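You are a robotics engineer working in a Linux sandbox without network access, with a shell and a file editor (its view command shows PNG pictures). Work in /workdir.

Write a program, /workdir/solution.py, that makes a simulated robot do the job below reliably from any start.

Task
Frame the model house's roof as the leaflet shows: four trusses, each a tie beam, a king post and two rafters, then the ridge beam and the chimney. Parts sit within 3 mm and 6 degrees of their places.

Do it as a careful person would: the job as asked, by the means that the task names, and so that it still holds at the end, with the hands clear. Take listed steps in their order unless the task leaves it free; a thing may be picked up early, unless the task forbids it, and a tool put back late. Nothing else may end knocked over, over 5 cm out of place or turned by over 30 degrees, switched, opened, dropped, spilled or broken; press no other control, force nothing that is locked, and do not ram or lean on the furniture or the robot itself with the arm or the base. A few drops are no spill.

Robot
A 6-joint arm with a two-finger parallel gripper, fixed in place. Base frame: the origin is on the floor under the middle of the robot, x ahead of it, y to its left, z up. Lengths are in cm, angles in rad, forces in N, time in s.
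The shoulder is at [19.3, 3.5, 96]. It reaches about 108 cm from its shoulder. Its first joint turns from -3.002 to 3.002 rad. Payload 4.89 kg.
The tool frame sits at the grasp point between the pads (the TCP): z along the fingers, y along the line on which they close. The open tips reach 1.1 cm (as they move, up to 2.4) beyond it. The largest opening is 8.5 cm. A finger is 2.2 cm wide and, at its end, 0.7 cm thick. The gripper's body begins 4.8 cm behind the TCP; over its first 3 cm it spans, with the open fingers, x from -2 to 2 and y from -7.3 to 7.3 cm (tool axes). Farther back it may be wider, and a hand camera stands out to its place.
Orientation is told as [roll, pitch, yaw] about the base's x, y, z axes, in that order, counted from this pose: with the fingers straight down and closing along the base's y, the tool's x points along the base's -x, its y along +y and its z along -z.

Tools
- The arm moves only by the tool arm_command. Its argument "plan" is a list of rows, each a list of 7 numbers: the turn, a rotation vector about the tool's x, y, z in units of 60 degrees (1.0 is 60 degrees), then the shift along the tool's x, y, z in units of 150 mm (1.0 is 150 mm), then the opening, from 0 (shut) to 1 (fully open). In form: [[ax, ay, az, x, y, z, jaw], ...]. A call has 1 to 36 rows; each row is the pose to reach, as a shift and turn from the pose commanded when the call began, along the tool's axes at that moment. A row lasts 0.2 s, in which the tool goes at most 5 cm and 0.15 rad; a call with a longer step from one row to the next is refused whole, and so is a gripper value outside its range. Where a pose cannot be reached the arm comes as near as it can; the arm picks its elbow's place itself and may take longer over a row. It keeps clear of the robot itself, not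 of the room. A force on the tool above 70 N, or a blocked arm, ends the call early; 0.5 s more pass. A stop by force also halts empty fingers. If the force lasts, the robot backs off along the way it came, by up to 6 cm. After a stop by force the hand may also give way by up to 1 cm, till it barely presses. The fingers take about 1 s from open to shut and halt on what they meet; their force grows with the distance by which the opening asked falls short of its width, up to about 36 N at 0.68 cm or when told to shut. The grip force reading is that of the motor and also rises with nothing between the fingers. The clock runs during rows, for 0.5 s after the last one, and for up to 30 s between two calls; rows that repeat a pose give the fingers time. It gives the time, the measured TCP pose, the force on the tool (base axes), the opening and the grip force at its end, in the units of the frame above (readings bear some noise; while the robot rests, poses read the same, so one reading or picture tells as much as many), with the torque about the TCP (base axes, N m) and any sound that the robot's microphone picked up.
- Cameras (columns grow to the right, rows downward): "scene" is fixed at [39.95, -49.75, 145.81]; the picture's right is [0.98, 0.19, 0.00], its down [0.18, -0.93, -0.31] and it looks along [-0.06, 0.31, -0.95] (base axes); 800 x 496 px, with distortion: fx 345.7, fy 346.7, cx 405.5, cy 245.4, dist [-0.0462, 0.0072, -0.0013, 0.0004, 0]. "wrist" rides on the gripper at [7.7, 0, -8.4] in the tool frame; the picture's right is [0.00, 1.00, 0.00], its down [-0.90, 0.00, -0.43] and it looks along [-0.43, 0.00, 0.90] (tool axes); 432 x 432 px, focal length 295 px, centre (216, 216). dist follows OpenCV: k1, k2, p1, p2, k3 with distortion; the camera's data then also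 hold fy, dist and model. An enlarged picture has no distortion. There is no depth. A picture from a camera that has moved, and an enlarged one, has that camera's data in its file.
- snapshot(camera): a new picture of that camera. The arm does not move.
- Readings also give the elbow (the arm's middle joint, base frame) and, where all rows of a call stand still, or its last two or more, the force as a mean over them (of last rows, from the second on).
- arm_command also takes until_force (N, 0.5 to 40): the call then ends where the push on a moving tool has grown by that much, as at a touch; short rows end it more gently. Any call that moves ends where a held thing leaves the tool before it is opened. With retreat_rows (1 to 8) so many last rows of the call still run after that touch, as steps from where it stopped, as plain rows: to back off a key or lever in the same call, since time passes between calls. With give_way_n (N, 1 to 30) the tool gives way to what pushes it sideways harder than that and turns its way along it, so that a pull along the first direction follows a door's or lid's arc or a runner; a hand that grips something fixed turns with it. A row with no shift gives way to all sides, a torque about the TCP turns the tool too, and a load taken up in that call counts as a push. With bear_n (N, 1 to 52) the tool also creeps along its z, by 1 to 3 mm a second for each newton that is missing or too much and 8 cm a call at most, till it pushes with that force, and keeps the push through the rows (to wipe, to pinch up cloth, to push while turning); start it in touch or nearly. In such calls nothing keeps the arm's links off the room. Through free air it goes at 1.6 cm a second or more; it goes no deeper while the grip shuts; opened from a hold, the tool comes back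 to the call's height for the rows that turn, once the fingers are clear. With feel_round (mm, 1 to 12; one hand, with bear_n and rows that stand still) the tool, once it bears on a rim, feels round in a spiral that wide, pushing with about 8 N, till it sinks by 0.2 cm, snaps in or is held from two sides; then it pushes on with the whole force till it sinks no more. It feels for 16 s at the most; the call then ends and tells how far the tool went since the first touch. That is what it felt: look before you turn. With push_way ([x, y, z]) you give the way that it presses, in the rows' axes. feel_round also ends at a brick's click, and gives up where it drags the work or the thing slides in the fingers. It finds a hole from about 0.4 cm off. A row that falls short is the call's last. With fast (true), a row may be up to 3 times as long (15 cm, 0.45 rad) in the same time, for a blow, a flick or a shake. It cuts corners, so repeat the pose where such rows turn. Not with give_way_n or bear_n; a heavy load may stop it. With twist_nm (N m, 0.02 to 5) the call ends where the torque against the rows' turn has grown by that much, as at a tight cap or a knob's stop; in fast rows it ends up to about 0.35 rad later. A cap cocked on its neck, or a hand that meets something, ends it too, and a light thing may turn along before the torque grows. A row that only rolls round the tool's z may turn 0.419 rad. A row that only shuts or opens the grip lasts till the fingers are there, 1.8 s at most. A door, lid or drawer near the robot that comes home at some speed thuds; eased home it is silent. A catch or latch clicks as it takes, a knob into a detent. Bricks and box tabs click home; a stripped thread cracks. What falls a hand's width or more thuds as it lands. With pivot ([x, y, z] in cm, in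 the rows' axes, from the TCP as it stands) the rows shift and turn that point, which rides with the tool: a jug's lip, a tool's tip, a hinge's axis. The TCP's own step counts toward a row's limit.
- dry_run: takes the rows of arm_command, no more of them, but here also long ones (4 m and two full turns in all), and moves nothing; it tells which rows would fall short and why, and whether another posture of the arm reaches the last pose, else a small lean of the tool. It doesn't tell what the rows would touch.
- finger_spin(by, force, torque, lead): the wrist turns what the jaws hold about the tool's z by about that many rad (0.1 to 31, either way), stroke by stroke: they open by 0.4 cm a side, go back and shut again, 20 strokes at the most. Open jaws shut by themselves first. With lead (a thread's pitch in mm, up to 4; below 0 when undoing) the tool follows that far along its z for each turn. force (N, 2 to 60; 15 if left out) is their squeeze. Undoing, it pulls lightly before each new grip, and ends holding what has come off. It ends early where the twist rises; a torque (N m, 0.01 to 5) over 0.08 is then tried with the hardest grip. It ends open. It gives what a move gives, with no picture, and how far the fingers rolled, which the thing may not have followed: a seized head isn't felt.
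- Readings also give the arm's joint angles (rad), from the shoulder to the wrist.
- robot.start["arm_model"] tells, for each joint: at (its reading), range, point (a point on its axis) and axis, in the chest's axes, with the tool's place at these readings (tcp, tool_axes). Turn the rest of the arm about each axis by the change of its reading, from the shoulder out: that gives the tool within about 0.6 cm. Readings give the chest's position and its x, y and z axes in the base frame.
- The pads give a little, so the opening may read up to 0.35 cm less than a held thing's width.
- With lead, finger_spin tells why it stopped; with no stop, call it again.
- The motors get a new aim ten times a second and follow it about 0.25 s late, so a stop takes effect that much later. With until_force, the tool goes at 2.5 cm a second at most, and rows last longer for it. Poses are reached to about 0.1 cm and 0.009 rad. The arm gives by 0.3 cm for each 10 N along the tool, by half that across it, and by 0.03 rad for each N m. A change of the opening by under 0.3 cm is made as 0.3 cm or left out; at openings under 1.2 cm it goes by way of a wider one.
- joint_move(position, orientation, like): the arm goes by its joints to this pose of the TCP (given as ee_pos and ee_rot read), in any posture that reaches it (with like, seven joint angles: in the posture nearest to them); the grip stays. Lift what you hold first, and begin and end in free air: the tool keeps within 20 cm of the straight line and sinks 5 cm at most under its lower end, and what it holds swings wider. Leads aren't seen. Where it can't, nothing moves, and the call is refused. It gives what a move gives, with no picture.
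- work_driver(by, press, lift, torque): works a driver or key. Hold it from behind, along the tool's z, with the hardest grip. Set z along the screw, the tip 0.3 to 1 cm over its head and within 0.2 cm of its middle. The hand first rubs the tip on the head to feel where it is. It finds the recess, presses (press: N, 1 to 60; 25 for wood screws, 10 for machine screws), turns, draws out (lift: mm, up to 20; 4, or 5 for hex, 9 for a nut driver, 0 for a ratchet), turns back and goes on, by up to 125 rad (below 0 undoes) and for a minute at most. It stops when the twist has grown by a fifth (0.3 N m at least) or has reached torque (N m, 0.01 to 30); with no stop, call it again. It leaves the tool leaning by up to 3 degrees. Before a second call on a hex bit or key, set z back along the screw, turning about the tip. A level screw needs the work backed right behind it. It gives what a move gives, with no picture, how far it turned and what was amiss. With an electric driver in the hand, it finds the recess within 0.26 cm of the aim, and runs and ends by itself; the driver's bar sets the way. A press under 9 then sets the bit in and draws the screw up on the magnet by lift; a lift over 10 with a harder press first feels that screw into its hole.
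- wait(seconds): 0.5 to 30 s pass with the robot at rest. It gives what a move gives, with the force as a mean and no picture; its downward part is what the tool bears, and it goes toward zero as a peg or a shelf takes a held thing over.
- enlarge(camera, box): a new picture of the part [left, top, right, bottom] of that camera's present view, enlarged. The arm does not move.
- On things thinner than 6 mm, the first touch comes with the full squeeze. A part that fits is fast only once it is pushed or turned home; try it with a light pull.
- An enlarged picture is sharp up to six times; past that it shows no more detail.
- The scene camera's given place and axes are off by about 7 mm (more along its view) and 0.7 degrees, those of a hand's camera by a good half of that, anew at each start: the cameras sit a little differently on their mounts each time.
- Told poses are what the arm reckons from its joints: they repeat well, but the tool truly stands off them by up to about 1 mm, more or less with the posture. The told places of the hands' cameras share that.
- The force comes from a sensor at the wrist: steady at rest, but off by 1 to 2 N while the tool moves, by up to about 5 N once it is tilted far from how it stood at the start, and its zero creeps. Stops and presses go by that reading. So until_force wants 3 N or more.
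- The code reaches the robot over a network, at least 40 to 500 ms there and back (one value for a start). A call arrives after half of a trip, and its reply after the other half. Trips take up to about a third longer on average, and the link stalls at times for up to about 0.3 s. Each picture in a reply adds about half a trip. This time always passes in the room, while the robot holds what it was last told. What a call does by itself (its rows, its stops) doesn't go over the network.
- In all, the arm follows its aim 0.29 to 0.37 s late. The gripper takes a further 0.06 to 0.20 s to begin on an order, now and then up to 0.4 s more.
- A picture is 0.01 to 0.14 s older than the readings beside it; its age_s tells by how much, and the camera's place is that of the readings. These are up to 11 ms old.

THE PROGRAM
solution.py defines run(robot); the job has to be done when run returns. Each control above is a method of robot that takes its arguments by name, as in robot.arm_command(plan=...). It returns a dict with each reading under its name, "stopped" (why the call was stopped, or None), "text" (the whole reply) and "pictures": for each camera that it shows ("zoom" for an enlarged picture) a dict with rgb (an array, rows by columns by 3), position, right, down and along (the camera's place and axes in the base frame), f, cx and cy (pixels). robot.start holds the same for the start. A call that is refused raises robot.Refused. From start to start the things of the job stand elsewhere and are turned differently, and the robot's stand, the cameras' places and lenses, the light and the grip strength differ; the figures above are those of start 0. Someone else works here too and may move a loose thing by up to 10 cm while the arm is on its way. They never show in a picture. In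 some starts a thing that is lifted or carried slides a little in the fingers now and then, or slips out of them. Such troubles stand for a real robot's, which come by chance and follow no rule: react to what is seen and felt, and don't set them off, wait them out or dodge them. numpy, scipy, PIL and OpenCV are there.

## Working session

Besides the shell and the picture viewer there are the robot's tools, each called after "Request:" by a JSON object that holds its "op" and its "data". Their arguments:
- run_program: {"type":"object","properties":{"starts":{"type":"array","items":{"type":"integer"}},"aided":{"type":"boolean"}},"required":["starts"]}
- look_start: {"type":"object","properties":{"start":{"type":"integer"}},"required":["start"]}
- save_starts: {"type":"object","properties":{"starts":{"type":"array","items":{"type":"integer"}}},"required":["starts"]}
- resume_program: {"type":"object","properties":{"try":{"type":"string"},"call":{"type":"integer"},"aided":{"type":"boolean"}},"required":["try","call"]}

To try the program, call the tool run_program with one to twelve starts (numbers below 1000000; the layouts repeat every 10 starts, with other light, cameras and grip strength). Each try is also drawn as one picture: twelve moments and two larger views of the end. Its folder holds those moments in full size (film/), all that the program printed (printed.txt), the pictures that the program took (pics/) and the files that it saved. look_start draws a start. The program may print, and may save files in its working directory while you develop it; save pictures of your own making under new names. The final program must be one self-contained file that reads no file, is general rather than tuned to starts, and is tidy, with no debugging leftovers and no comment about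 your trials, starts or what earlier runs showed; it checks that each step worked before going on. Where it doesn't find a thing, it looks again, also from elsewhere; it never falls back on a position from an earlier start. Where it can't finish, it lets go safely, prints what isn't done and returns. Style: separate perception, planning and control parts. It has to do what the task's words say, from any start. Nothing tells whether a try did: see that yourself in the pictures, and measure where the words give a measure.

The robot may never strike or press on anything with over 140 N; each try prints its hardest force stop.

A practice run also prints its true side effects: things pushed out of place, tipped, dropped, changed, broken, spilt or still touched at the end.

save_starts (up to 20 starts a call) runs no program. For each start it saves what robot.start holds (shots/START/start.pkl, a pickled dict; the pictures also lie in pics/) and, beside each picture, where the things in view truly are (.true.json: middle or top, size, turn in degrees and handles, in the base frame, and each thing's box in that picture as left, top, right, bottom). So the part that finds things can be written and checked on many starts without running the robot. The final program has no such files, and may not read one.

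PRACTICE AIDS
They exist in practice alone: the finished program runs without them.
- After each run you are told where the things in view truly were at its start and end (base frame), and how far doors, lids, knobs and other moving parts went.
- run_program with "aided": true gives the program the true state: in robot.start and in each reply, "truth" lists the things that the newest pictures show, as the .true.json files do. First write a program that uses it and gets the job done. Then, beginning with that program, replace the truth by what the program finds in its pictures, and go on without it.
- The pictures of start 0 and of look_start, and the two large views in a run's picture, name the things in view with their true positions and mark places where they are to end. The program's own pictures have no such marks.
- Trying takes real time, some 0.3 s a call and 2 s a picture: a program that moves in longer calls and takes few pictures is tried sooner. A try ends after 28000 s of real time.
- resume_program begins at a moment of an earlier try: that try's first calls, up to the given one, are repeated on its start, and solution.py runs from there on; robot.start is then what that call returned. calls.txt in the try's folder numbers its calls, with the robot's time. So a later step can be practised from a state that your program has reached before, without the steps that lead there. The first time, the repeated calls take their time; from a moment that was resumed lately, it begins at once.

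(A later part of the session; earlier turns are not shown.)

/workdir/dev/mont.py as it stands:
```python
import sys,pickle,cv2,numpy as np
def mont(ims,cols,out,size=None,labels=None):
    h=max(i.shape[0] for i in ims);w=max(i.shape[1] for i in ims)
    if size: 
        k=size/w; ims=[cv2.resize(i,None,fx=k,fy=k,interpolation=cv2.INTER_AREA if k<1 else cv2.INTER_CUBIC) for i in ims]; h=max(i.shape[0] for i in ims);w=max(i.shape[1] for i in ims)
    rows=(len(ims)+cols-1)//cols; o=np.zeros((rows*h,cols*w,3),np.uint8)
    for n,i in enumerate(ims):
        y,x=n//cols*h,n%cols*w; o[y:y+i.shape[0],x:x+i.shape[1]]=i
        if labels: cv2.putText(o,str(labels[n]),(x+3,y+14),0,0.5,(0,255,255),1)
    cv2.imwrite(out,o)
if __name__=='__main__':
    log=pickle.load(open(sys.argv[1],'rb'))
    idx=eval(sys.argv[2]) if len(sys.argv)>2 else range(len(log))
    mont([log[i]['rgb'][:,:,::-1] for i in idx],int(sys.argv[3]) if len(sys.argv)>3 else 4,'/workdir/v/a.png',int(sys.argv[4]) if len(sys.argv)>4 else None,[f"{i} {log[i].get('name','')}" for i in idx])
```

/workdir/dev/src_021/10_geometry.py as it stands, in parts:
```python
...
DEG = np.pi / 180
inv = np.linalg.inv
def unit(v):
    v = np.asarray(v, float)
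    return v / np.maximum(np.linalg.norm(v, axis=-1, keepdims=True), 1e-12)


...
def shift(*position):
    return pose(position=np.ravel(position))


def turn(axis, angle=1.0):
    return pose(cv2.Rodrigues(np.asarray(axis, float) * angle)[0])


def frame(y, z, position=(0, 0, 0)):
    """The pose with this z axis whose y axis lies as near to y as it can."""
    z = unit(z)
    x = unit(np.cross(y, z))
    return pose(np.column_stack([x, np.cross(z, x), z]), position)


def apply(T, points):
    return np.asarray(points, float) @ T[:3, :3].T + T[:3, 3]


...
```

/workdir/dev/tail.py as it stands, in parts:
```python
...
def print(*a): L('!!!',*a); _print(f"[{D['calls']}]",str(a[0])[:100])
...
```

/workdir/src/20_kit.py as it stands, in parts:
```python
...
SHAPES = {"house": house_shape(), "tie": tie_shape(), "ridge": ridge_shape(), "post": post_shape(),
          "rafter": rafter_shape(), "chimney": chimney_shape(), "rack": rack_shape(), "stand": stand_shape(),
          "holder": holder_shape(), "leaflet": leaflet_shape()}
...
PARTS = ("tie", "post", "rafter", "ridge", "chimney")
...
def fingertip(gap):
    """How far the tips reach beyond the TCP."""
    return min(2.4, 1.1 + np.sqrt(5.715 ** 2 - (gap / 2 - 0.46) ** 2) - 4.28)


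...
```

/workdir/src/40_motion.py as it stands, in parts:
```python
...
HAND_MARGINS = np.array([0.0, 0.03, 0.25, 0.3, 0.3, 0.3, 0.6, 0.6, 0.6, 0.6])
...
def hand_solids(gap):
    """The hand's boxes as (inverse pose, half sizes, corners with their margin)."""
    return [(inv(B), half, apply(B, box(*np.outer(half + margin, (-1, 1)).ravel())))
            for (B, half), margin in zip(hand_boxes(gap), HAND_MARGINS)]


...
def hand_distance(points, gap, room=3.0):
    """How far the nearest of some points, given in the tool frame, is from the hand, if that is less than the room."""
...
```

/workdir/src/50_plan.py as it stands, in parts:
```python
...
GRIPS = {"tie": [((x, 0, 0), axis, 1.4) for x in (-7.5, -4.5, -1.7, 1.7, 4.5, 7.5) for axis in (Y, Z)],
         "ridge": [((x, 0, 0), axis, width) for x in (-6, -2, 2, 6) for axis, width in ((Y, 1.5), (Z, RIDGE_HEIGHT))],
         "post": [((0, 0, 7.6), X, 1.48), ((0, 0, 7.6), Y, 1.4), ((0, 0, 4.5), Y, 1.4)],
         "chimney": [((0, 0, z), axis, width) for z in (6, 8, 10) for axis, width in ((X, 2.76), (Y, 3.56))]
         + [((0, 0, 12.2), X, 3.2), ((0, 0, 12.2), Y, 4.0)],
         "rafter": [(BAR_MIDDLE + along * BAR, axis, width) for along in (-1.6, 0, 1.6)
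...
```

```bash
cd /workdir && cat src/60_control* src/70_survey*
```

```text
# ======================================================================================================
# Control
# ======================================================================================================

MAX_ROWS, ROW_SHIFT, ROW_TURN = 36, 4.4, 0.13
GUARD_FORCE = 12.0


class Setback(Exception):
    """A step did not work out. The scene holds what is known of the outcome, so the job can go on from there."""


class Slip(Setback):
    """What the fingers held has left them."""


def eased(poses):
    """Rows along closely spaced poses that ease in and out, in as many runs as their number calls for."""
    effort = np.cumsum([0] + [max(np.divide(apart(A, B), (ROW_SHIFT, ROW_TURN))) + 1e-9 for A, B in zip(poses[:-1], poses[1:])])
    runs = int(np.ceil(effort[-1] / (MAX_ROWS - 3)))
    length = effort[-1] / runs
    rows = np.arange(int(np.ceil(length)) + 2) + 0.5
    speed = np.minimum(1, np.minimum(rows, len(rows) - rows) / 2)
    for run in range(runs):
        marks = np.interp(length * (run + np.cumsum(speed) / speed.sum()), effort, np.arange(len(poses)))
        yield [blend(poses[int(k)], poses[min(int(k) + 1, len(poses) - 1)], k % 1) for k in marks]


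class Arm:
    """Sends moves to the robot, and keeps its last readings and the aim from which the next rows count."""

    def __init__(self, robot):
        self.robot, self.reading = robot, robot.start
        self.aim, self.doubt, self.opening, self.held_width = self.tool, 0.5, min(self.gap, FULL_GAP), 0.0

    @property
    def tool(self):
        turned = Rotation.from_euler("xyz", self.reading["ee_rot"]).as_matrix()
        return pose(turned, self.reading["ee_pos"]) @ DOWN

    @property
    def gap(self):
        return self.reading["finger_gap"]

    def send(self, poses, **options):
        """One call; tells whether the tool got to the last of the poses."""
        back = inv(self.aim)
        plan = [[*(rotation_vector(back @ T) / (60 * DEG)).tolist(), *((back @ T)[:3, 3] / 15).tolist(),
                 float(self.opening / FULL_GAP)] for T in poses]
        self.reading = self.robot.arm_command(plan=plan, **options)
        if self.gap < self.held_width - 0.6:
            self.lose_aim()
            raise Slip("a part slipped out of the fingers")
        distance, angle = apart(self.tool, poses[-1])
        if self.reading["stopped"] or distance > 0.6 or angle > 0.04:
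            self.lose_aim()
            return False
        if apart(self.aim, poses[-1])[0] > 0.5:
            self.aim, self.doubt = blend(poses[-1], self.tool, self.doubt), max(0.2, self.doubt / (1 + self.doubt))
        else:
            self.aim = poses[-1]
        return True

    def lose_aim(self):
        """After a stop the aim is only known to be near the tool; the next moves tell it better."""
        self.aim, self.doubt = self.tool, 0.9

    def follow(self, legs, safe_height):
        """Goes along legs of closely spaced poses; tells whether it got to the end.

        A leg that ends below the safe height stops at a touch, unless it leads upwards.
        """
        calls, start = [], self.aim
        for leg in legs:
            guarded = leg[-1][2, 3] < min(safe_height, start[2, 3] + 0.5 * apart(start, leg[-1])[0])
            options = {"until_force": GUARD_FORCE} if guarded else {}
            for rows in eased([start, *leg]):
                if calls and calls[-1][1] == options and len(calls[-1][0]) + len(rows) <= MAX_ROWS:
                    calls[-1][0].extend(rows)
                else:
                    calls.append((rows, options))
            start = leg[-1]
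        return all(self.send(rows, **options) for rows, options in calls)

    def feel(self, *targets, force=4.0, step=0.5):
        """Goes straight from target to target in short rows until something resists; tells whether it got to the last."""
        poses = [T for A, B in zip((self.aim, *targets), targets) for T in straight(A, B, step, 0.04)]
        return all(self.send(poses[k:k + MAX_ROWS], until_force=force) for k in range(0, len(poses), MAX_ROWS))

    def rise(self, height):
        return height <= 0 or self.feel(shift(0, 0, height) @ self.aim, force=20)

    def draw_back(self, distance):
        return self.feel(self.aim @ shift(0, 0, -distance), force=8)

    def press(self, T, force, step):
        """Pushes straight to T; tells whether it got there, and by how much the torque about the pads' axis grew."""
        before = np.array(self.reading["wrist_torque"])
        arrived = self.feel(T, force=force, step=step)
        return arrived, abs((self.reading["wrist_torque"] - before) @ T[:3, 1])

    def feel_round(self):
        """Bears down on a rim and feels round for the hole."""
        self.send([self.aim] * 2, bear_n=8.0, feel_round=3.0, push_way=(-self.aim[2, :3]).tolist())
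        self.lose_aim()

    def rub(self, T, force):
        """Goes straight to T while bearing down on what lies under the fingertips."""
        self.send([self.aim] * 4 + straight(self.aim, T, 0.4), bear_n=force, push_way=(-self.aim[2, :3]).tolist())
        self.lose_aim()

    def grip(self, opening):
        self.opening, self.held_width = opening, 0.0
        self.send([self.aim] * 3)

    def photograph(self, zoom, centre):
        if zoom < 1.15:
            return self.robot.snapshot(camera="wrist")["pictures"]["wrist"]
        half = 216 / zoom
        u, v = np.clip(centre, half, 432 - half).tolist()
        return self.robot.enlarge(camera="wrist", box=[u - half, v - half, u + half, v + half])["pictures"]["zoom"]


# ======================================================================================================
# The job: looking around
# ======================================================================================================

MOST_ZOOM, SAFE_HEIGHT, MOST_DOUBTS = 2.5, 16.0, 3


class Surveyor:
    """Takes the hand and its camera around the table, and keeps the scene up to date.

    Doubts gather with each setback; when they are too many, the whole table is looked at anew.
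    """

    def __init__(self, robot):
        self.arm, self.scene, self.kinematics = Arm(robot), Scene(), Kinematics(robot.start)
        self.lens = Lens(robot.start["pictures"]["wrist"], self.arm.tool)
        self.planner = Planner(self.kinematics, self.lens, self.scene)
        self.scene.table, self.doubts = self.arm.tool[2, 3] - 24, 0
        self.staggers = itertools.cycle((0.5, -0.25, 0.25, -0.5, 0.0))

    @property
    def gap(self):
        return round(self.arm.gap if self.scene.load else self.arm.opening, 1)

    def climb(self, height):
        """Takes the hand so much higher, and nearer to the robot if the arm is at full stretch."""
        T = self.kinematics.setting_out(self.arm.aim).raised(self.arm.aim, height) if height > 0 else None
        if T is not None:
            self.arm.feel(T, force=20)

    def go(self, T):
        """Takes the hand to a pose by a clear way."""
        arm, safe_height = self.arm, self.scene.table + SAFE_HEIGHT
        legs = self.planner.way(arm.aim, T, self.gap)
        if legs is None and arm.aim[2, 3] < safe_height + 10:
            self.climb(5)
            legs = self.planner.way(arm.aim, T, self.gap)
        if legs and arm.follow(legs, safe_height):
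            return
        self.planner.failed.append(T)
        if legs is None:
            raise Setback("no clear way for the arm")
        self.doubts = MOST_DOUBTS
        self.climb(4)
        raise Setback("the arm was stopped on its way")

    def look(self, points=None):
        """A view from where the hand is, enlarged as far as some points allow."""
        zoom, centre = 1.0, None
        if points is not None:
            pixels = self.lens.pixels(apply(inv(self.arm.tool), points))
            zoom = min(MOST_ZOOM, self.lens.size / (1.15 * np.ptp(pixels, axis=0).max() + 30))
            centre = (pixels.min(0) + pixels.max(0)) / 2
        view, load = View(self.arm.photograph(zoom, centre), self.lens, self.arm.gap), self.scene.load
        if load:
            view.riders.append(Body(load.kind, view.tool @ load.T, rides=True))
        return view

    def look_round(self, points, count, distance, subject=None, taken=()):
        """Views of some points from different sides."""
        views = []
        for T in self.planner.viewpoints(points, count, distance, self.arm.aim, self.gap, subject, taken):
            self.go(T)
            views.append(self.look(points))
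        if not views:
            raise Setback("no place to look from")
        return views

    def view_house(self, count):
        house = self.scene.house
        return self.look_round(np.vstack([body.corners for body in (house, *self.scene.built.values())]), count, 36, house)

    def view_table(self, stagger):
        """Views that cover the table around the house."""
        views = []
        for T in self.planner.survey(self.arm.aim, self.gap, stagger):
            self.go(T)
            views.append(self.look())
        return views

    def find_house(self):
        """Sweeps the camera across the front of the robot till the house shows."""
        height, views = self.scene.table + 27, []
        bearings = (-28, 0, 28, 56)[::1 if self.kinematics.bearing(self.arm.tool[:3, 3]) < 14 * DEG else -1]
        for reach, bearing in [(50, b) for b in (*bearings, 84, -56)] + [(64, b) for b in range(-42, 71, 28)]:
            self.go(self.planner.overhead(bearing * DEG, reach, 0, height))
            views.append(self.look())
            if len(views) > 1 and self.scene.find_house(views[-2:], height):
                return views
        raise Setback("the house is not to be seen")

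    def survey(self):
        """Finds the house, the camera's true seat and all that stands on the table."""
        self.arm.opening, self.lens.error = FULL_GAP, np.eye(4)
        views = self.find_house() + self.view_house(4) + self.view_table(0.0)
        if not self.scene.calibrate(views):
            raise Setback("the views do not agree on the house")
        self.scene.detect_layout(views)
        for body in [body for body in self.scene.bodies if body.merit < CERTAIN and body.kind != "leaflet"]:
            self.inspect(body)
        if any(self.scene.missing(kind) for kind in COUNTS):
            self.scene.detect_layout(views + self.view_table(next(self.staggers)))

    def inspect(self, body):
        """Has a close look at a thing from several sides; tells whether it is there."""
        if body is self.scene.house:
            return self.scene.examine(body, self.view_house(4))
        if self.scene.examine(body, self.look_round(body.corners, 2, 14 + 1.6 * body.shape.radius, body)):
            return True
        self.scene.lose(body)
        return False

    def check_roof(self):
        """Sees whether all that was built still sits in its place; what bears a part that does is taken to do so too."""
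        scene, views = self.scene, self.view_house(3)
        if scene.track(scene.house, views) < TRACKED["house"] and scene.examine(scene.house, views):
            scene.track(scene.house, views)
        for place, part in reversed(list(scene.built.items())):
            bears = any(below is place for above in scene.built for _, below in above.joints)
            if not bears and not (scene.confirm(part, views) and scene.enter(part)):
                self.inspect(part)
        return views

    def take_stock(self):
        """Looks at the house and the whole table anew."""
        self.doubts = 0
        self.scene.take_stock(self.check_roof() + self.view_table(next(self.staggers)))

    def search(self, kind):
        """Looks for a missing thing of a kind: around where it last was, and then all over the table."""
        scene, views = self.scene, []
        for body in [body for body in scene.lost if body.kind == kind][:1]:
            for radius, count, distance in ((11, 3, 30), (22, 4, 40)):
                middle = np.r_[body.middle[:2], scene.table + 2]
                views += self.look_round(middle + rings(0, 0, [(radius, 0)], 12), count, distance, body, views)
                scene.review(views)
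                if scene.detect(kind, views, middle[:2] - radius - 8, middle[:2] + radius + 8, kind in PARTS):
                    return
        missing = scene.missing(kind)
        self.take_stock()
        scene.lost = [body for body in scene.lost if body.kind != kind]
        if scene.missing(kind) >= missing:
            raise Setback(f"a {kind} is not to be found")
```

```bash
cd /workdir && cat src/80_job* dev/tail.py dev/lib.py
```

```text
# ======================================================================================================
# The job: building
# ======================================================================================================

MOST_STEPS, MOST_SETBACKS = 200, 40
GOOD_ENOUGH = {"tie": 6.0, "post": 6.0, "rafter": 14.0, "ridge": 6.0, "chimney": 6.0}
# Attempt by attempt, where to try for a socket that was missed: along the pads, and across them.
PECKS = [[(0, 0)], [(0, 0), (0, 0.08), (0, -0.08)], [(0.12, 0), (-0.12, 0), (0.25, 0), (-0.25, 0)],
         [(0.2, 0.08), (-0.2, -0.08), (0.2, -0.08), (-0.2, 0.08)], [(0.42, 0), (-0.42, 0), (0.6, 0), (-0.6, 0)]]


class Builder(Surveyor):
    """Takes the parts to their places, one carry at a time."""

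    def __init__(self, robot):
        super().__init__(robot)
        self.latest = self.attempt = self.rechecked = None
        self.checked = 0

    def advance(self, places):
        """Takes the part that is easiest to get one hop nearer to its place."""
        kind = places[0].kind
        queue = self.planner.queue(kind, self.latest)
        if not queue:
            return self.search(kind)
        routes = []
        for goals, by_table in ((places[:1], False), (places[:1], True), (places, True))[:len(places) + 1]:
            for part, toll in queue:
                if not part.examined and (kind == "rafter" or not part.flat) and (not self.inspect(part) or part.bearer):
                    return None
                hops, cost = self.planner.route(part, goals, by_table=by_table)
                routes += [(cost + toll, part, hops[0])] if hops else []
                if cost + toll < GOOD_ENOUGH[kind] + 3 * by_table:
                    break
            if any(cost < GOOD_ENOUGH[kind] + 3 + 6 * by_table for cost, _, _ in routes):
                break
        if not routes:
            return self.drag([part for part, _ in queue])
        _, part, hop = min(routes, key=lambda route: route[0])
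        self.take(part, hop)
        return self.put(hop)

    def drag(self, parts):
        """Draws one of some parts, which no grasp reaches, into the open under the shut fingertips."""
        arm = self.arm
        for part in parts:
            plan = self.planner.drag(part)
            if plan:
                break
        else:
            raise Setback(f"no {parts[0].kind} can be reached")
        (T, travel), arm.opening, self.latest = plan, 0.0, part
        self.go(shift(0, 0, 4) @ T)
        self.planner.failed.append(T)
        arm.feel(shift(0, 0, -0.5) @ T, force=3, step=0.3)
        arm.rub(shift(travel) @ arm.aim, 4.0)
        self.scene.move(part, shift((arm.tool - T)[:3, 3] * (1, 1, 0)) @ part.T)
        arm.rise(5)
        self.inspect(part)

    def take(self, part, hop):
        """Takes a part from where it rests, and lifts it clear."""
        arm, scene, grasp = self.arm, self.scene, hop.grasp
        self.latest, self.attempt, arm.opening = part, part.T @ grasp.T, hop.to_take
        self.go(self.attempt @ shift(0, 0, -HOVER))
        view = self.look(part.corners)
        if not scene.follow(part, view) or part.merit < CERTAIN and not part.examined:
            self.inspect(part)
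            raise Setback(f"a {part.kind} is not where it was")
        scene.review([view])
        T = view.place(part) @ grasp.T
        distance, angle = apart(self.attempt, T)
        if distance > 0.8 or angle > 0.12 or self.planner.space(part).hand_room(T, hop.to_take) < -0.1:
            raise Setback(f"a {part.kind} lies otherwise than thought")
        if not arm.feel(T @ shift(0, 0, 2 - HOVER), T) and apart(arm.tool, T)[0] > 0.5:
            self.back_out(part, "the fingers met something on their way to")
        arm.grip(0)
        if abs(arm.gap - grasp.width) > 0.25:
            arm.grip(hop.to_take)
            self.back_out(part, "the fingers did not close on")
        scene.take_up(part, arm.tool, grasp)
        arm.held_width = grasp.width
        if not arm.feel(shift(0, 0, LIFT + part.sunk) @ arm.aim, force=15):
            arm.grip(hop.to_take)
            self.back_out(scene.set_down(arm.tool, part.sunk), "something holds back")

    def back_out(self, part, trouble):
        self.arm.draw_back(HOVER)
        self.inspect(part)
        raise Setback(f"{trouble} a {part.kind}")

    def sight(self, station):
        """Looks at the load over its station; tells the tool pose that would set it down there."""
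        scene, load, support = self.scene, self.scene.load, station.support
        view = self.look(np.vstack([apply(T, load.shape.corners) for T in (self.arm.tool @ load.T, station.T)]))
        if not scene.track_load(view):
            self.arm.rise(station.depth + 2)
            self.put_aside()
            raise Setback(f"the {load.kind} did not sit in the fingers as it should")
        if support is None:
            return station.T @ inv(load.T)
        if scene.track(support, [view]) < TRACKED[support.kind] * (0.5 if support is self.rechecked else 1):
            self.arm.rise(station.depth + 1)
            self.rechecked, self.attempt = support, self.attempt if support is self.rechecked else None
            self.inspect(support)
            raise Setback(f"the {support.kind} may have moved")
        play = scene.play(station.place) if station.place else np.eye(4)
        return view.place(support) @ play @ station.local @ inv(load.T)

    def aim_for(self, hop):
        """As sight; and makes sure that the hand still has room if the load has slid in it."""
        T, space = self.sight(hop.station), self.planner.space()
        distance, angle = apart(T, hop.station.T @ hop.grasp.T)
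        if (distance > 0.3 or angle > 0.05) and min(
                space.hand_room(T, hop.to_leave), space.hand_room(T, self.gap) - 0.15 * bool(hop.station.place)) < 0:
            raise Setback(f"the hand has no room to put the {self.scene.load.kind} down")
        return T

    def misfit(self, T):
        """How far the load's corners are, at most, from where they would be with the tool at T."""
        return np.abs(apply(self.arm.tool, self.scene.load.corners) - apply(T, self.scene.load.corners)).max(0)

    def put(self, hop):
        """Carries the load to its station, lets it down there and lets go."""
        arm, station = self.arm, hop.station
        self.attempt = station.T @ inv(self.scene.load.T)
        self.go(self.planner.lookout(station, self.gap))
        T = self.aim_for(hop)
        self.go(shift(station.berth + (station.depth + LIFT) * Z) @ T)
        for attempt in range(len(PECKS)):
            near = arm.feel(shift(station.berth + (station.depth + 1.3) * Z) @ T, shift(0, 0, station.depth + 0.5) @ T, force=5)
            if near and self.let_down(self.sight(station) if station.support else T, station, attempt):
                return self.let_go(hop.to_leave, station)
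            arm.rise(max(0.6, T[2, 3] + station.depth + 1.3 - arm.aim[2, 3]))
            T = self.aim_for(hop)
        raise Setback(f"the {self.scene.load.kind} does not go into its place")

    def thread(self, T, station, attempt):
        """Gets the load started on its pegs or in its hole, on later attempts by feeling about.

        Tells the tool pose that then sets it down, or None.
        """
        arm, across = self.arm, unit(T[:3, 1] * (1, 1, 0))
        for number, (a, b) in enumerate(PECKS[0 if station.place else attempt]):
            spot = shift(a * np.cross(across, Z) + b * across) @ T
            if number or self.misfit(spot)[:2].max() > 0.06:
                lifted = [shift(0, 0, 0.3) @ arm.aim] * (number > 0)
                arm.feel(*lifted, shift(0, 0, station.depth + 0.2) @ spot, force=5, step=0.2)
            _, twist = arm.press(shift(0, 0, station.depth - 0.45) @ spot, 12 if station.place else 5, 0.14)
            if arm.tool[2, 3] - T[2, 3] < station.depth - 0.25:
                return spot if twist < 0.2 + 0.05 * attempt else None
        if station.place and attempt >= 2:
            arm.feel_round()
            return T
        return None

    def let_down(self, T, station, attempt):
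        """Brings the load down from just above its station; tells whether it went home."""
        T = self.thread(T, station, attempt) if station.support else T
        if T is None:
            return False
        self.arm.press(shift(0, 0, -0.2) @ T, 12 if station.place else 5, 0.25)
        return (self.misfit(self.sight(station)) < (0.25 if station.place else (1.0, 1.0, 0.6))).all()

    def let_go(self, opening, station):
        """Opens the fingers, draws them back and sees how the part stands."""
        arm, scene = self.arm, self.scene
        arm.grip(opening)
        part = self.latest = scene.set_down(arm.tool, station.depth)
        part.T = part.T @ station.sag
        arm.draw_back(HOVER)
        seen = scene.follow(part, self.look(part.corners)) and (scene.enter(part) or not station.place)
        if not seen and not (self.inspect(part) and (part.bearer or not station.place)):
            raise Setback(f"the {part.kind} did not stay as it was put")
        self.rechecked, self.doubts = None, 0

    def put_aside(self):
        """Lays the load on a free stretch of the table, however it sits in the fingers."""
        self.go(self.planner.over_free_table(self.gap))
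        self.lay_down()

    def lay_down(self):
        """Lowers the load till it rests on whatever is below, and lets go."""
        arm = self.arm
        arm.feel(shift(0, 0, self.scene.table + fingertip(0) - arm.aim[2, 3]) @ arm.aim)
        arm.grip(min(FULL_GAP, arm.gap + 2))
        self.scene.drop(arm.tool)
        arm.draw_back(HOVER)

    def carry_on(self, places):
        """Finds a new route for a load whose first one has come to nothing."""
        load = self.scene.load
        part, held = Body(load.kind, self.arm.tool @ load.T), Grasp(inv(load.T), self.arm.held_width)
        for by_table in (False, True) if places[0].kind == load.kind else ():
            hops, _ = self.planner.route(part, places, held, by_table)
            if hops:
                return self.put(hops[0])
        return self.put_aside()

    def step(self):
        """Does what is most pressing; tells whether there was anything left to do."""
        scene, places, self.attempt = self.scene, self.scene.open_places(), None
        if scene.ground is None:
            self.survey()
        elif self.doubts >= MOST_DOUBTS:
            self.take_stock()
        elif scene.lost:
            self.search(scene.lost[0].kind)
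        elif scene.load:
            self.carry_on(places)
        elif len(scene.built) != self.checked and (not places or places in STEPS):
            self.check_roof()
            self.checked = len(scene.built)
        elif places:
            self.advance(places)
        else:
            return False
        return True

    def build(self):
        setbacks = 0
        for _ in range(MOST_STEPS):
            try:
                if setbacks >= MOST_SETBACKS or not self.step():
                    return
            except Slip as slip:
                print(f"Trying again: {slip}.")
                self.scene.drop(self.arm.tool)
                self.arm.grip(3.0)
            except (Setback, self.arm.robot.Refused) as trouble:
                print(f"Trying again: {trouble}.")
                self.planner.failed += [self.attempt] * (self.attempt is not None)
                setbacks, self.doubts = setbacks + 1, self.doubts + 1

    def finish(self):
        """Leaves the hand empty and clear, and says what is not done."""
        for release in (self.put_aside, self.lay_down):
            with contextlib.suppress(Setback, self.arm.robot.Refused):
                if self.scene.load:
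                    release()
        with contextlib.suppress(Setback, self.arm.robot.Refused):
            self.climb(self.scene.table + SAFE_HEIGHT + 6 - self.arm.aim[2, 3])
        undone = [place.name for step in STEPS for place in step if place not in self.scene.built]
        print(f"Not done: {', '.join(undone)}." if undone else "The roof is framed.")


def run(robot):
    builder = Builder(robot)
    builder.build()
    builder.finish()


# ---- development tail
import pickle, os, time, sys, traceback
np.set_printoptions(suppress=True,linewidth=200,precision=3)
CFG=eval(open('/workdir/dev/cfg.txt').read())
def show(T): return str(np.round(T[:3,3],2))+str(np.round(Rotation.from_matrix(T[:3,:3]).as_euler('xyz',degrees=True),1))
def lean(T): return f"lean {np.degrees(np.arccos(np.clip(-T[2,2],-1,1))):.0f} camz {T[2,0]:.2f}"
LOGF=open('log.txt','w'); D=dict(calls=0,pics=[],b=None,ck=0)
_print=print
def L(*a):
    b=D['b']; _print(f"[{D['calls']} t={b.arm.reading['t'] if b else 0:.0f}]",*a,file=LOGF,flush=True)
def print(*a): L('!!!',*a); _print(f"[{D['calls']}]",str(a[0])[:100])
class Counted:
    def __init__(s,r): s.r=r; s.start=r.start; s.Refused=r.Refused
    def __getattr__(s,n):
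        f=getattr(s.r,n)
        def g(**k):
            out=f(**k); D['calls']+=1; return out
        return g
def wrap(cls,name,after=None,before=None):
    f=getattr(cls,name)
    def g(s,*a,**k):
        t0=time.process_time(); pre=before(s,*a,**k) if before else None
        out=f(s,*a,**k)
        if after: after(s,out,pre,time.process_time()-t0,*a,**k)
        return out
    setattr(cls,name,g)
def note():
    if D['pics'] and D['pics'][-1].get('view') is not None:
        p=D['pics'][-1]; v=p['view']; sc=D['b'].scene
        p.update(bodies=[(b.kind,b.T) for b in sc.bodies],riders=[(b.kind,b.T) for b in v.riders[1:]],offset=v.offset)
def _photo(s,pic,pre,dt,*a):
    if D['pics']: D['pics'][-1].pop('view',None)
    D['pics'].append(dict({k:pic[k] for k in ('position','right','down','along','f','cx','cy')},jpg=cv2.imencode('.jpg',pic['rgb'],[1,97,cv2.IMWRITE_JPEG_SAMPLING_FACTOR,cv2.IMWRITE_JPEG_SAMPLING_FACTOR_444])[1],name=f"{D['calls']} {sys._getframe(4).f_code.co_name}",gap=s.gap,tool=s.tool,bodies=[]))
wrap(Arm,'photograph',_photo)
def _look(s,v,pre,dt,*a): D['pics'][-1]['view']=v; note()
wrap(Surveyor,'look',_look)
def _send(s,ok,pre,dt,poses,**o):
    r=s.reading
    if CFG.get('verbose') or 'bear_n' in o or not ok and o.get('until_force') in (None,GUARD_FORCE,15,20,8) and sys._getframe(4).f_code.co_name!='press': L('   send',len(poses),list(o.values())[:1],ok,'off',(s.tool-poses[-1])[:3,3].round(2),'%.3f'%apart(s.tool,poses[-1])[1],'F',r['wrist_force'],'M',r['wrist_torque'],'gap',r['finger_gap'],(r['stopped'] or '')[:60],[l for l in r['text'].split('\n') if l.split(':')[0] not in r and l.strip()][:3] if not ok and not r['stopped'] else '',r.get('sound',''))
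wrap(Arm,'send',_send)
wrap(Arm,'press',lambda s,o,p,dt,T,*a:L('  press',o[0],'twist %.2f'%o[1],'dF',(s.reading['wrist_force']-p).round(1),'short',(s.tool-T)[:3,3].round(2)),lambda s,*a:np.array(s.reading['wrist_force']))
wrap(Arm,'grip',lambda s,o,p,dt,op:L('  grip',op,'gap',s.gap,s.reading['grasp_force'],'F',s.reading['wrist_force']))
wrap(Scene,'find_house',lambda s,o,p,dt,*a:L('find_house',o,show(s.house.T) if o else '','%.1fs'%dt))
wrap(Scene,'calibrate',lambda s,o,p,dt,v:L('calibrated',show(s.house.T),show(v[0].lens.error),'%.2f'%s.merit(s.house,v,[]),v[0].lens.table_colour,'%.1fs'%dt))
wrap(Scene,'detect',lambda s,o,p,dt,k,*a:(note(),dt>.01 and L('detect',k,[(b.middle.round(1).tolist(),round(float(b.merit),2),b.flat) for b in o],'missing',s.missing(k),'%.1fs'%dt)))
for n in ('follow','examine'): wrap(Scene,n,lambda s,o,p,dt,b,v,n=n:(note(),L(' ',n,f"pic {len(D['pics'])-1}",b.kind,o,'%.2f'%b.merit,b.flat,show(b.T),'moved',show(inv(p)@b.T))),lambda s,b,v:b.T)
wrap(Scene,'tell_apart',lambda s,o,p,dt,b,v,*a:o>-.08 and L('  tell_apart %.2f'%o,'load'*b.rides,'FLIPPED'*int(apart(p,b.T)[1]>1)),lambda s,b,*a:b.T)
wrap(Scene,'track_load',lambda s,o,p,dt,v:(note(),D.update(track='',load=f"pic {len(D['pics'])-1} load {s.load.merit:.2f} slid {(shift(0,0,-1.5)@s.load.T@inv(p)@shift(0,0,1.5))[[0,2],3].round(2)} {rotation_vector(s.load.T@inv(p))[1]/DEG:.1f}")),lambda s,v:s.load.T)
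def _track(s,o,p,dt,b,v):
    note(); D['track']=f"{b.kind} {o:.2f} {(inv(p)@b.T)[:2,3].round(2)}"
    if len(v)>1: L('ROOF',D['track'],[round(float(s.merit(b,v,s.bodies)),2) for b in s.built.values()])
wrap(Scene,'track',_track,lambda s,b,v:b.T)
def _enter(s,o,p,dt,b):
    c=[(np.linalg.norm(Body(b.kind,s.house.T@T).middle-Body(b.kind,p[0]).middle)+apart(s.house.T@T,p[0])[1],P.name,T) for st in STEPS for P in st if P.kind==b.kind for T in P.poses]
    if c:
        e,n,T=min(c,key=lambda c:c[0])
        if e<2 and not (o and p[1]): L('ENTER',n,o,show(inv(s.house.T@T)@p[0]))
wrap(Scene,'enter',_enter,lambda s,b:(b.T,b.bearer))
wrap(Planner,'drag',lambda s,o,p,dt,b:L('DRAG',b.kind,b.middle.round(1),o and (show(o[0]),lean(o[0]),o[1].round(1)),'%.1fs'%dt))
wrap(Builder,'put_aside',None,lambda s:L('PUT ASIDE'))
wrap(Surveyor,'take_stock',None,lambda s:L('TAKE STOCK'))
wrap(Scene,'lose',None,lambda s,b:L('LOSE',b.kind,b.middle.round(1),'%.2f'%b.merit))
wrap(Scene,'drop',None,lambda s,T:L('DROP',s.load.kind,apply(T,s.load.middle).round(1),'house frame',apply(inv(s.house.T)@T,s.load.middle).round(1)))
wrap(Planner,'route',lambda s,o,p,dt,b,*a,**k:L(' route',b.kind,b.middle.round(1),'%.1f'%o[1],[(float(h.grasp.width),float(h.to_take),h.station.support and h.station.support.kind,lean(h.station.T@h.grasp.T)) for h in o[0] or []],'%.1fs'%dt))
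wrap(Builder,'take',None,lambda s,b,h:L('TAKE',b.kind,show(b.T),'tip',apply(h.grasp.T,(0,0,2.4)).round(1),lean(b.T@h.grasp.T)))
wrap(Builder,'put',None,lambda s,h:L('PUT',h.station.place.name if h.station.place else h.station.support and h.station.support.kind))
wrap(Builder,'sight',lambda s,o,p,dt,st:L('  sight',D['load'],D['track'],'off',show(inv(s.scene.house.T)@s.arm.tool@s.scene.load.T@inv(inv(s.scene.house.T)@o@s.scene.load.T))[:0],(inv(s.scene.house.T)[:3,:3]@(apply(s.arm.tool,s.scene.load.middle)-apply(o,s.scene.load.middle))).round(2),(inv(s.scene.house.T)[:3,:3]@rotation_vector(s.arm.tool@inv(o))/DEG).round(1)))
def checkpoint(s,*a):
    sc=s.scene; note()
    if sc.load or D['ck']==D['calls']: return
    D['ck']=D['calls']
    keep={b:b.views for b in sc.bodies+sc.lost}; names=[p for st in STEPS for p in st]
    B=[dict({k:v for k,v in vars(b).items() if k not in('shape','views','bearer')},built=next((names.index(p) for p,q in sc.built.items() if q is b),None),lost=b in sc.lost,spot=b.shape is SPOT,latest=b is s.latest) for b in sc.bodies+sc.lost]
    pickle.dump(dict(B=B,start=D['start'],error=s.lens.error,colour=s.lens.table_colour,table=sc.table,bounds=sc.bounds,ground=sc.ground.points,aim=s.arm.aim,doubt=s.arm.doubt,opening=s.arm.opening,reading={k:v for k,v in s.arm.reading.items() if k!='pictures'},calls=D['calls']),open(f"ck{D['calls']}.pkl",'wb'))
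    L('--- checkpoint',D['calls'],'built',len(sc.built))
    if len(sc.built)>=CFG.get('upto',99) or s.arm.reading['t']>CFG.get('tmax',1e9): raise SystemExit
wrap(Builder,'step',None,lambda s:s.scene.ground is not None and checkpoint(s))
def restore(robot,f):
    d=pickle.load(open(f,'rb')); robot.start=d['start']; s=Builder(robot); sc=s.scene; names=[p for st in STEPS for p in st]
    for e in d['B']:
        b=Body(e['kind'],e['T'],SPOT if e.get('spot') else None); vars(b).update({k:v for k,v in e.items() if k not in('built','lost','latest')}); (sc.lost if e['lost'] else sc.bodies).append(b)
        if b.kind=='house': sc.house=b
        if e['built'] is not None: sc.built[names[e['built']]]=b; b.bearer=sc.house
        if e['latest']: s.latest=b
    s.lens.error,s.lens.table_colour,sc.table,sc.bounds,sc.ground=d['error'],d['colour'],d['table'],d['bounds'],ConvexHull(d['ground'])
    s.arm.aim,s.arm.doubt,s.arm.opening,s.arm.reading,D['calls'],D['start']=d['aim'],d['doubt'],d['opening'],d['reading'],d['calls'],d['start']
    return s
_follow=Arm.follow; RNG=np.random.default_rng()
def follow(s,legs,h):
    b=D['b']; load=b.scene.load if b else None
    if load is not None and not load.examined and not getattr(load,'tested',0) and CFG.get('sab'):
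        load.tested=1
        if RNG.random()<CFG['sab'].get(load.kind,0) and D.setdefault('sab',{}).get(load.kind,0)<CFG.get('sabmax',2):
            D['sab'][load.kind]=D['sab'].get(load.kind,0)+1
            rows=[];st=s.aim
            for leg in legs:
                for r in eased([st,*leg]): rows+=r
                st=leg[-1]
            k=min(int(len(rows)*RNG.uniform(*CFG.get('sabat',(0,1)))),len(rows)-1); rows=(rows+rows[-1:]*2)[:k+3]
            if len(rows)>34: s.send(rows[:-20]); rows=rows[-20:]
            back=inv(s.aim); plan=[[*(rotation_vector(back@T)/(60*DEG)).tolist(),*((back@T)[:3,3]/15).tolist(),0.0 if i<len(rows)-3 else (s.gap+2)/8.5] for i,T in enumerate(rows)]
            s.reading=s.robot.arm_command(plan=plan); s.aim=rows[-1]; L('SABOTAGE',k,s.reading.get('sound')); raise Slip('let go on purpose')
    return _follow(s,legs,h)
Arm.follow=follow
def run(robot):
    robot=Counted(robot)
    if CFG.get('resume'):
        fs=[CFG['resume']] if isinstance(CFG['resume'],str) else CFG['resume']; st=robot.start
        f=min(fs,key=lambda f:(lambda r:abs(r['t']-st['t'])/1000+np.abs(np.subtract(r['ee_pos'],st['ee_pos'])).sum())(pickle.load(open(f,'rb'))['reading']))
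        b=restore(robot,f); b.checked=len(b.scene.built)
    else:
        st=robot.start; D['start']=dict(st,pictures={'wrist':dict(st['pictures']['wrist'],rgb=st['pictures']['wrist']['rgb'][:1])}); b=Builder(robot)
    D['b']=b
    global MOST_SETBACKS
    MOST_SETBACKS=CFG.get('setbacks',MOST_SETBACKS)
    try:
        b.build(); b.finish()
        if CFG.get('leaflet'):
            lf=b.scene.of_kind('leaflet')[0]; c=apply(lf.T,(LEAFLET_DEPTH/2,0,14)); n=lf.T[:3,:3]@unit((-28,0,LEAFLET_DEPTH+8))
            for d in (40,46,52):
                C=frame(-Z,-n,c+d*n); T=C@inv(b.lens.seat)@turn(X,0)
                if b.planner.space().room(T,b.gap)>2:
                    b.go(T)
                    for k,bx in enumerate(([40,90,220,230],[210,90,390,230],[40,200,220,340],[210,200,390,340])):
                        cv2.imwrite(f'leaf{k}.jpg',robot.enlarge(camera='wrist',box=bx)['pictures']['zoom']['rgb'][:,:,::-1])
                    break
    except SystemExit: pass
    except Exception: _print(traceback.format_exc()[-900:]); L(traceback.format_exc())
    finally:
        note()
        for p in D['pics']: p.pop('view',None)
        pickle.dump(dict(log=D['pics'],error=b.lens.error,colour=b.lens.table_colour,start=D['start']),open('log.pkl','wb')); L('END cpu %.0f'%time.process_time()); LOGF.close()
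import sys,pickle,glob,time
sys.path.insert(0,'/workdir/dev')
from mont import mont
for f in sorted(glob.glob('/workdir/src/*.py')): exec(compile(open(f).read(),f,'exec'))
np.set_printoptions(suppress=True,linewidth=200,precision=3)
def at(x,y,z,yaw,rx=0,ry=0): return shift(x,y,z)@turn(Z,yaw*DEG)@turn(Y,ry*DEG)@turn(X,rx*DEG)
def show(T): return str(np.round(T[:3,3],2))+str(np.round(Rotation.from_matrix(T[:3,:3]).as_euler('xyz',degrees=True),1))
def draw(view,bodies,k=2,others=None):
    im=cv2.resize(view.rgb[:,:,::-1],None,fx=k,fy=k,interpolation=cv2.INTER_CUBIC)
    for t in traces(bodies,[view],others or bodies):
        t.search(.12)
        for p,c,m,n in zip(t.pixels,t.clarity,t.miss,t.noise):
            x,y=np.round((p+.5)*k-.5).astype(int); im[max(y,0):y+2,max(x,0):x+2]=(0,255,0) if c>.5 and abs(m)<1.5*n else (255,0,255)
    return im
def survey(s,run='009'):
    d=pickle.load(open(f'/workdir/runs/{run}_start{s}/log.pkl','rb')); st=d['start']
    tool=pose(Rotation.from_euler('xyz',st['ee_rot']).as_matrix(),st['ee_pos'])@DOWN
    lens=Lens(st['pictures']['wrist'],tool)
    return st,lens,[View(p,lens,p['gap']) for p in d['log']]
def true_house(st):
    t=[t for t in st['truth'] if t['name']=='model house'][0]
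    return at(*t['centre'][:2],74,t['yaw'])@shift(1.75,0,0)
def calib0(lens,V):
    P=[]
    for v in V[:4]:
        p=Body('pads',v.tool,pads_shape(v.gap),True); v.riders.append(p); P.append(p)
    fit({p:np.zeros(6) for p in P},V[:4],[],[1.5,1.2,1,.6,.3,.2,.1,.1],lens_spread=np.r_[[.6]*3,[.0]*3])
    return P
def calib(lens,V,h,P):
    fit({h:np.array([1,1,1,.001,.001,.1])},V,[],[1.4,1,.6],drift=0)
    fit({h:np.array([1,1,1,.001,.001,.1]),**{p:np.zeros(6) for p in P}},V,[],[.45,.45,.35,.3,.2,.15,.1,.1,.1],lens_spread=np.r_[[.3]*3,[.01]*3])
NAMES={'rafter':'rafter','tie beam':'tie','king post':'post','model house':'house'}
def compare(bodies,truth):
    out=[]
    for t in truth:
        k=NAMES.get(t['name']); c=[b for b in bodies if b.kind==k]
        if not c: out.append(f"NO {k}"); continue
        b=min(c,key=lambda b:np.linalg.norm(b.middle-t['centre'])); d=np.linalg.norm(b.middle-t['centre'])
        dy=(np.degrees(np.arctan2(b.T[1,0],b.T[0,0]))-t['yaw']+180)%360-180; tilt=np.degrees(np.arccos(b.T[2,2]))
        if k!='rafter': dy=(dy+90)%180-90
        bad=d>.35 or 3<abs(dy)<177
        if bad: out.append(f"{k} {t['centre']} d={d:.2f} dy={dy:.0f} tilt {tilt:.0f}/{t['tilt']} m={b.merit:.2f}")
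        elif abs(dy)>90: out.append('flip')
    return out
def load_det(s):
    st,lens,V=survey(s); lens.table_colour=table_colour(V[:4]); sc=Scene()
    B,lens.error,O=pickle.load(open(f'/workdir/dev/det{s}.pkl','rb'))
    for v,o in zip(V,O): v.offset=o
    for k,T,f in B: b=Body(k,T); b.flat=f; sc.bodies.append(b)
    sc.house=sc.bodies[0]; sc.table=sc.house.T[2,3]; sc.low,sc.high=sc.house.middle[:2]-(45,70),sc.house.middle[:2]+(50,70)
    return st,lens,V,sc
def load_old(s):
    st,lens,V,sc=load_det(s); kin=Kinematics(st); pl=Planner(kin,lens,sc)
    sc.house.T[2,3]-=.18; sc.table-=.18
    for b in sc.bodies[1:]:
        if b.flat: b.T[2,3]+=sc.table+RACK_PLATE*(b.kind=='post')-apply(b.T,b.shape.corners)[:,2].min()
    sc.ground=ConvexHull(np.vstack([apply(b.T,b.shape.corners)[:,:2] for b in sc.bodies if b.kind!='leaflet']))
    return st,lens,V,sc,kin,pl
def rundir(r): return sorted(glob.glob(f'/workdir/runs/{r}' if '_' in r else f'/workdir/runs/{r}_*'))[0]
def logged(r):
    d=pickle.load(open(rundir(r)+'/log.pkl','rb')); st=d['start']
    tool=pose(Rotation.from_euler('xyz',st['ee_rot']).as_matrix(),st['ee_pos'])@DOWN
    lens=Lens(st['pictures']['wrist'],tool); lens.error=d['error']; lens.table_colour=d['colour']; d['lens']=lens
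    def V(i):
        p=d['log'][i]; v=View(dict(p,rgb=cv2.imdecode(p['jpg'],1)),lens,p['gap']); v.offset=p.get('offset',v.offset)
        R=[Body(k,T,rides=True) for k,T in p.get('riders',[]) if k in SHAPES]; v.riders+=R
        return v,[Body(k,T) for k,T in p['bodies']],R
    return d,V
def ckload(r,n=None):
    fs=sorted(glob.glob(rundir(r)+'/ck*.pkl'),key=lambda f:int(f.split('ck')[-1][:-4]))
    f=[f for f in fs if n is None or int(f.split('ck')[-1][:-4])<=n][-1]
    d=pickle.load(open(f,'rb'))
    class R: start=d['start']
    s=Builder(R); sc=s.scene; names=[p for st in STEPS for p in st]
    for e in d['B']:
        b=Body(e['kind'],e['T'],SPOT if e.get('spot') else None); vars(b).update({k:v for k,v in e.items() if k not in('built','lost','latest')}); (sc.lost if e['lost'] else sc.bodies).append(b)
        if b.kind=='house': sc.house=b
        if e['built'] is not None: sc.built[names[e['built']]]=b; b.bearer=sc.house
    s.lens.error,s.lens.table_colour,sc.table,sc.bounds,sc.ground=d['error'],d['colour'],d['table'],d['bounds'],ConvexHull(d['ground'])
    s.arm.aim,s.arm.opening,s.arm.reading=d['aim'],d['opening'],d['reading']
    return s
def desc(T): return f"lean {np.degrees(np.arccos(np.clip(-T[2,2],-1,1))):.0f} camz {T[2,0]:.2f}"
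def plan_view(sc,path='/workdir/v/a.png',k=9,extra=()):
    P=np.vstack([apply(b.T,b.shape.corners) for b in sc.bodies]); lo,hi=P.min(0)-4,P.max(0)+4
    im=np.full((int((hi[0]-lo[0])*k),int((hi[1]-lo[1])*k),3),255,np.uint8)
    px=lambda p:np.round(np.c_[(hi[1]-p[:,1])*k,(hi[0]-p[:,0])*k]).astype(np.int32)
    for b in list(sc.bodies)+list(extra):
        col={'rafter':(0,0,200),'post':(0,0,0),'tie':(0,160,160),'hand':(255,0,0)}.get(b.kind,(120,120,120))
        for h in b.shape.hulls: cv2.polylines(im,[cv2.convexHull(px(apply(b.T,h)))],True,col,1)
    if path: cv2.imwrite(path,im)
    return im
```

```bash
cd /workdir && export OMP_NUM_THREADS=1 OPENBLAS_NUM_THREADS=1 && diff dev/src_021/50_plan.py src/50_plan.py | head -120; cat > dev/t.py <<'E'
exec(open('/workdir/dev/lib.py').read())
import collections
for kind in PARTS:
    shape=SHAPES[kind]; C=collections.Counter()
    pad = np.array([(x, 0, -z) for x in np.arange(-1, 1.1, 0.2) for z in np.arange(0.1, 3.8, 0.2)])
    for (point, closing, width), side in itertools.product(GRIPS[kind], (1,)):
        across = frame(side * closing, unit(np.cross(closing, Y if abs(closing[1]) < 0.5 else X)), point)
        width = round(width, 2)
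        for angle, depth in itertools.product(np.arange(0, 360, 15), (2.0, 1.2, 0.5, 0.2, -0.05, -0.4, -0.9)):
            tips = across @ turn(Y, angle * DEG) @ shift(0, 0, depth)
            held = pad[np.all([shape.depth(apply(tips, pad + s * (width / 2 - 0.03) * Y)) < 0 for s in (1, -1)], axis=0)]
            area, T = 0.04 * len(held), tips @ shift(0, 0, -fingertip(width))
            if area < 1.05: continue
            points = apply(inv(T), shape.surface)
            if hand_distance(points, round(width + 0.3, 2), 1) >= 0 and hand_distance(points, round(width + 0.08, 2), 1) < 0:
                P=np.column_stack([points[:, 0], np.abs(points[:, 1]), points[:, 2]])
                ds=[]
                for (back, half, corners), margin in zip(hand_solids(round(width+.08,2)), HAND_MARGINS):
                    o=np.abs(apply(back,P))-half; ds.append((np.linalg.norm(np.maximum(o,0),axis=1)+np.minimum(o.max(1),0)).min()-margin)
                C[(int(np.argmin(ds)),round(min(ds),2))]+=1
    print(kind,sorted(C.items()))
E
python3 dev/t.py
```

```text
8a9
> ARRIVING, LEAVING = range(2)
46c47
<             if hand_distance(points, round(width + 0.3, 2), 1) < 0 or any(
---
>             if hand_distance(points, round(width + 0.08, 2), 1) < 0 or any(
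56c57
<     """A pose in which a part can rest, in its support's frame; the part sits in the support by the depth."""
---
>     """A pose in which a part can be set down, in its support's frame.
58,59c59,63
<     def __init__(self, local, support=None, depth=0.0, cost=0.0, place=None):
<         self.local, self.support, self.depth, self.cost, self.place = local, support, depth, cost, place
---
>     The part sits in the support by the depth. Once let go, it shifts by the sag, in its own frame.
>     """
> 
>     def __init__(self, local, support=None, depth=0.0, cost=0.0, place=None, sag=np.eye(4)):
>         self.local, self.support, self.depth, self.cost, self.place, self.sag = local, support, depth, cost, place, sag
65a70,73
>     def settled(self):
>         return Station(self.T @ self.sag, depth=self.depth)
> 
>     @property
87a96,101
>     def way(self, A, B, gap):
>         """Legs that lead the hand and its load from A to B; None if there are none."""
>         space = self.space()
>         space.kinematics = self.kinematics.setting_out(A)
>         return space.way(A, B, gap, self.scene.load)
> 
143,145c157,161
<         floors.append((self.scene.house, shift(SOCKET_X, 0, SOCKET_TOP - SOCKET_DEPTH), 2.0))
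<         for (support, floor, cost), quarter, standing in itertools.product(floors, range(4), STANDING[kind]):
<             station = Station(floor @ turn(Z, quarter * np.pi / 2) @ standing, support, SOCKET_DEPTH, cost)
---
>         floors.append((self.scene.house, shift(SOCKET_X, 0, SOCKET_TOP - SOCKET_DEPTH), 3.0))
>         for (support, floor, cost), quarter, end in itertools.product(floors, range(4), range(len(STANDING[kind]))):
>             standing, lean = STANDING[kind][end], LEANS.get((kind, support.kind), (0, 0))[end]
>             station = Station(floor @ turn(Z, quarter * np.pi / 2) @ standing, support, SOCKET_DEPTH, cost,
>                               sag=inv(standing) @ turn(Y, lean) @ standing)
181c197,199
<             camera_below = np.maximum(-tools[:, 2, 0], 0) * (1 + (station.support is not None))
---
>             camera_below = np.maximum(-tools[:, 2, 0], 0)
>             if station.support:
>                 camera_below = 2 * camera_below + 60 * np.maximum(camera_below - 0.86, 0)
212,213c230,233
<         stations = [Station(part.T), *goals, *self.sockets(part.kind, space),
<                     *(self.lying_places(part.kind, space) if by_table else ())]
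---
>         sockets = [socket for socket in self.sockets(part.kind, space)
>                    if held or (np.array(apart(socket.T, part.T)) > (1.5, 0.3)).any()]
>         stations = [Station(part.T), *goals, *sockets, *(self.lying_places(part.kind, space) if by_table else ())]
>         sides = stations, [station.settled for station in stations]
215c235
<         plain = np.array(self.estimates(stations, grasps))
---
>         plain = np.array([self.estimates(side, grasps) for side in sides])
217,218c237,240
<         if held is not None:
<             cost[0], cost[0, -1], opening[0] = np.inf, 0.0, 0.0
---
>         cost[ARRIVING, 0] = np.inf
>         if held:
>             cost[LEAVING, 0], cost[LEAVING, 0, -1], opening[LEAVING, 0] = np.inf, 0.0, 0.0
>             cost[LEAVING, 1:, -1] = np.inf
224,226c246,247
<                 arriving = cost + value[:, None]
<                 arriving[0] = np.inf
<                 leaving = cost + arriving.min(0) + fees
---
>                 arriving = cost[ARRIVING] + value[:, None]
>                 leaving = cost[LEAVING] + arriving.min(0) + fees
230,231c251,252
<             here, hops, settled = 0, [], True
<             while not is_goal[here] and settled:
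---
>             here, hops, rated = 0, [], True
>             while not is_goal[here] and rated:
234,240c255,261
<                 settled = not np.isnan(opening[[here, there], g]).any()
<                 for k in () if settled else ranked:
<                     for s in (here, arriving[:, k].argmin()):
<                         if np.isnan(opening[s, k]) and np.isfinite(cost[here, k]):
<                             lack, gap = self.rate(space, stations[s], grasps[k])
<                             cost[s, k], opening[s, k] = plain[s, k] + lack, gap or 0.0
<                 hops.append(Hop(grasps[g], opening[here, g], opening[there, g], stations[there]))
---
>                 hops.append(Hop(grasps[g], opening[LEAVING, here, g], opening[ARRIVING, there, g], stations[there]))
>                 rated = not np.isnan(hops[-1].to_take + hops[-1].to_leave)
>                 for k in () if rated else ranked:
>                     for side, s in ((LEAVING, here), (ARRIVING, arriving[:, k].argmin())):
>                         if np.isnan(opening[side, s, k]) and np.isfinite(cost[LEAVING, here, k]):
>                             lack, gap = self.rate(space, sides[side][s], grasps[k])
>                             cost[side, s, k], opening[side, s, k] = plain[side, s, k] + lack, gap or 0.0
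242c263
<             if settled:
---
>             if rated:
269c290
<         high = space.raised(near, max(0.0, top + 1 - lowest))
---
>         high = self.kinematics.raised(near, max(0.0, top + 1 - lowest))
tie [((4, np.float64(-0.09)), 20), ((4, np.float64(-0.08)), 44), ((4, np.float64(-0.07)), 28), ((4, np.float64(-0.06)), 8), ((4, np.float64(-0.05)), 20), ((4, np.float64(-0.04)), 28), ((4, np.float64(-0.03)), 16), ((4, np.float64(-0.02)), 28), ((4, np.float64(-0.01)), 17), ((4, np.float64(-0.0)), 7)]
post [((4, np.float64(-0.09)), 6), ((4, np.float64(-0.08)), 8), ((4, np.float64(-0.07)), 16), ((4, np.float64(-0.06)), 12), ((4, np.float64(-0.05)), 7), ((4, np.float64(-0.04)), 14), ((4, np.float64(-0.03)), 1), ((4, np.float64(-0.02)), 4), ((4, np.float64(-0.01)), 4)]
rafter [((0, np.float64(-0.05)), 32), ((0, np.float64(-0.04)), 15), ((4, np.float64(-0.09)), 21), ((4, np.float64(-0.08)), 11), ((4, np.float64(-0.07)), 14), ((4, np.float64(-0.06)), 15), ((4, np.float64(-0.05)), 25), ((4, np.float64(-0.04)), 15), ((4, np.float64(-0.03)), 9), ((4, np.float64(-0.02)), 7), ((4, np.float64(-0.01)), 1)]
ridge [((4, np.float64(-0.1)), 7), ((4, np.float64(-0.09)), 18), ((4, np.float64(-0.08)), 16), ((4, np.float64(-0.07)), 8), ((4, np.float64(-0.06)), 20), ((4, np.float64(-0.05)), 12), ((4, np.float64(-0.04)), 34), ((4, np.float64(-0.03)), 14), ((4, np.float64(-0.02)), 18), ((4, np.float64(-0.01)), 2)]
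chimney [((4, np.float64(-0.1)), 5), ((4, np.float64(-0.09)), 5), ((4, np.float64(-0.08)), 2), ((4, np.float64(-0.07)), 8), ((4, np.float64(-0.06)), 16), ((4, np.float64(-0.05)), 16), ((4, np.float64(-0.04)), 1), ((4, np.float64(-0.03)), 3), ((4, np.float64(-0.01)), 18), ((4, np.float64(-0.0)), 4)]
```

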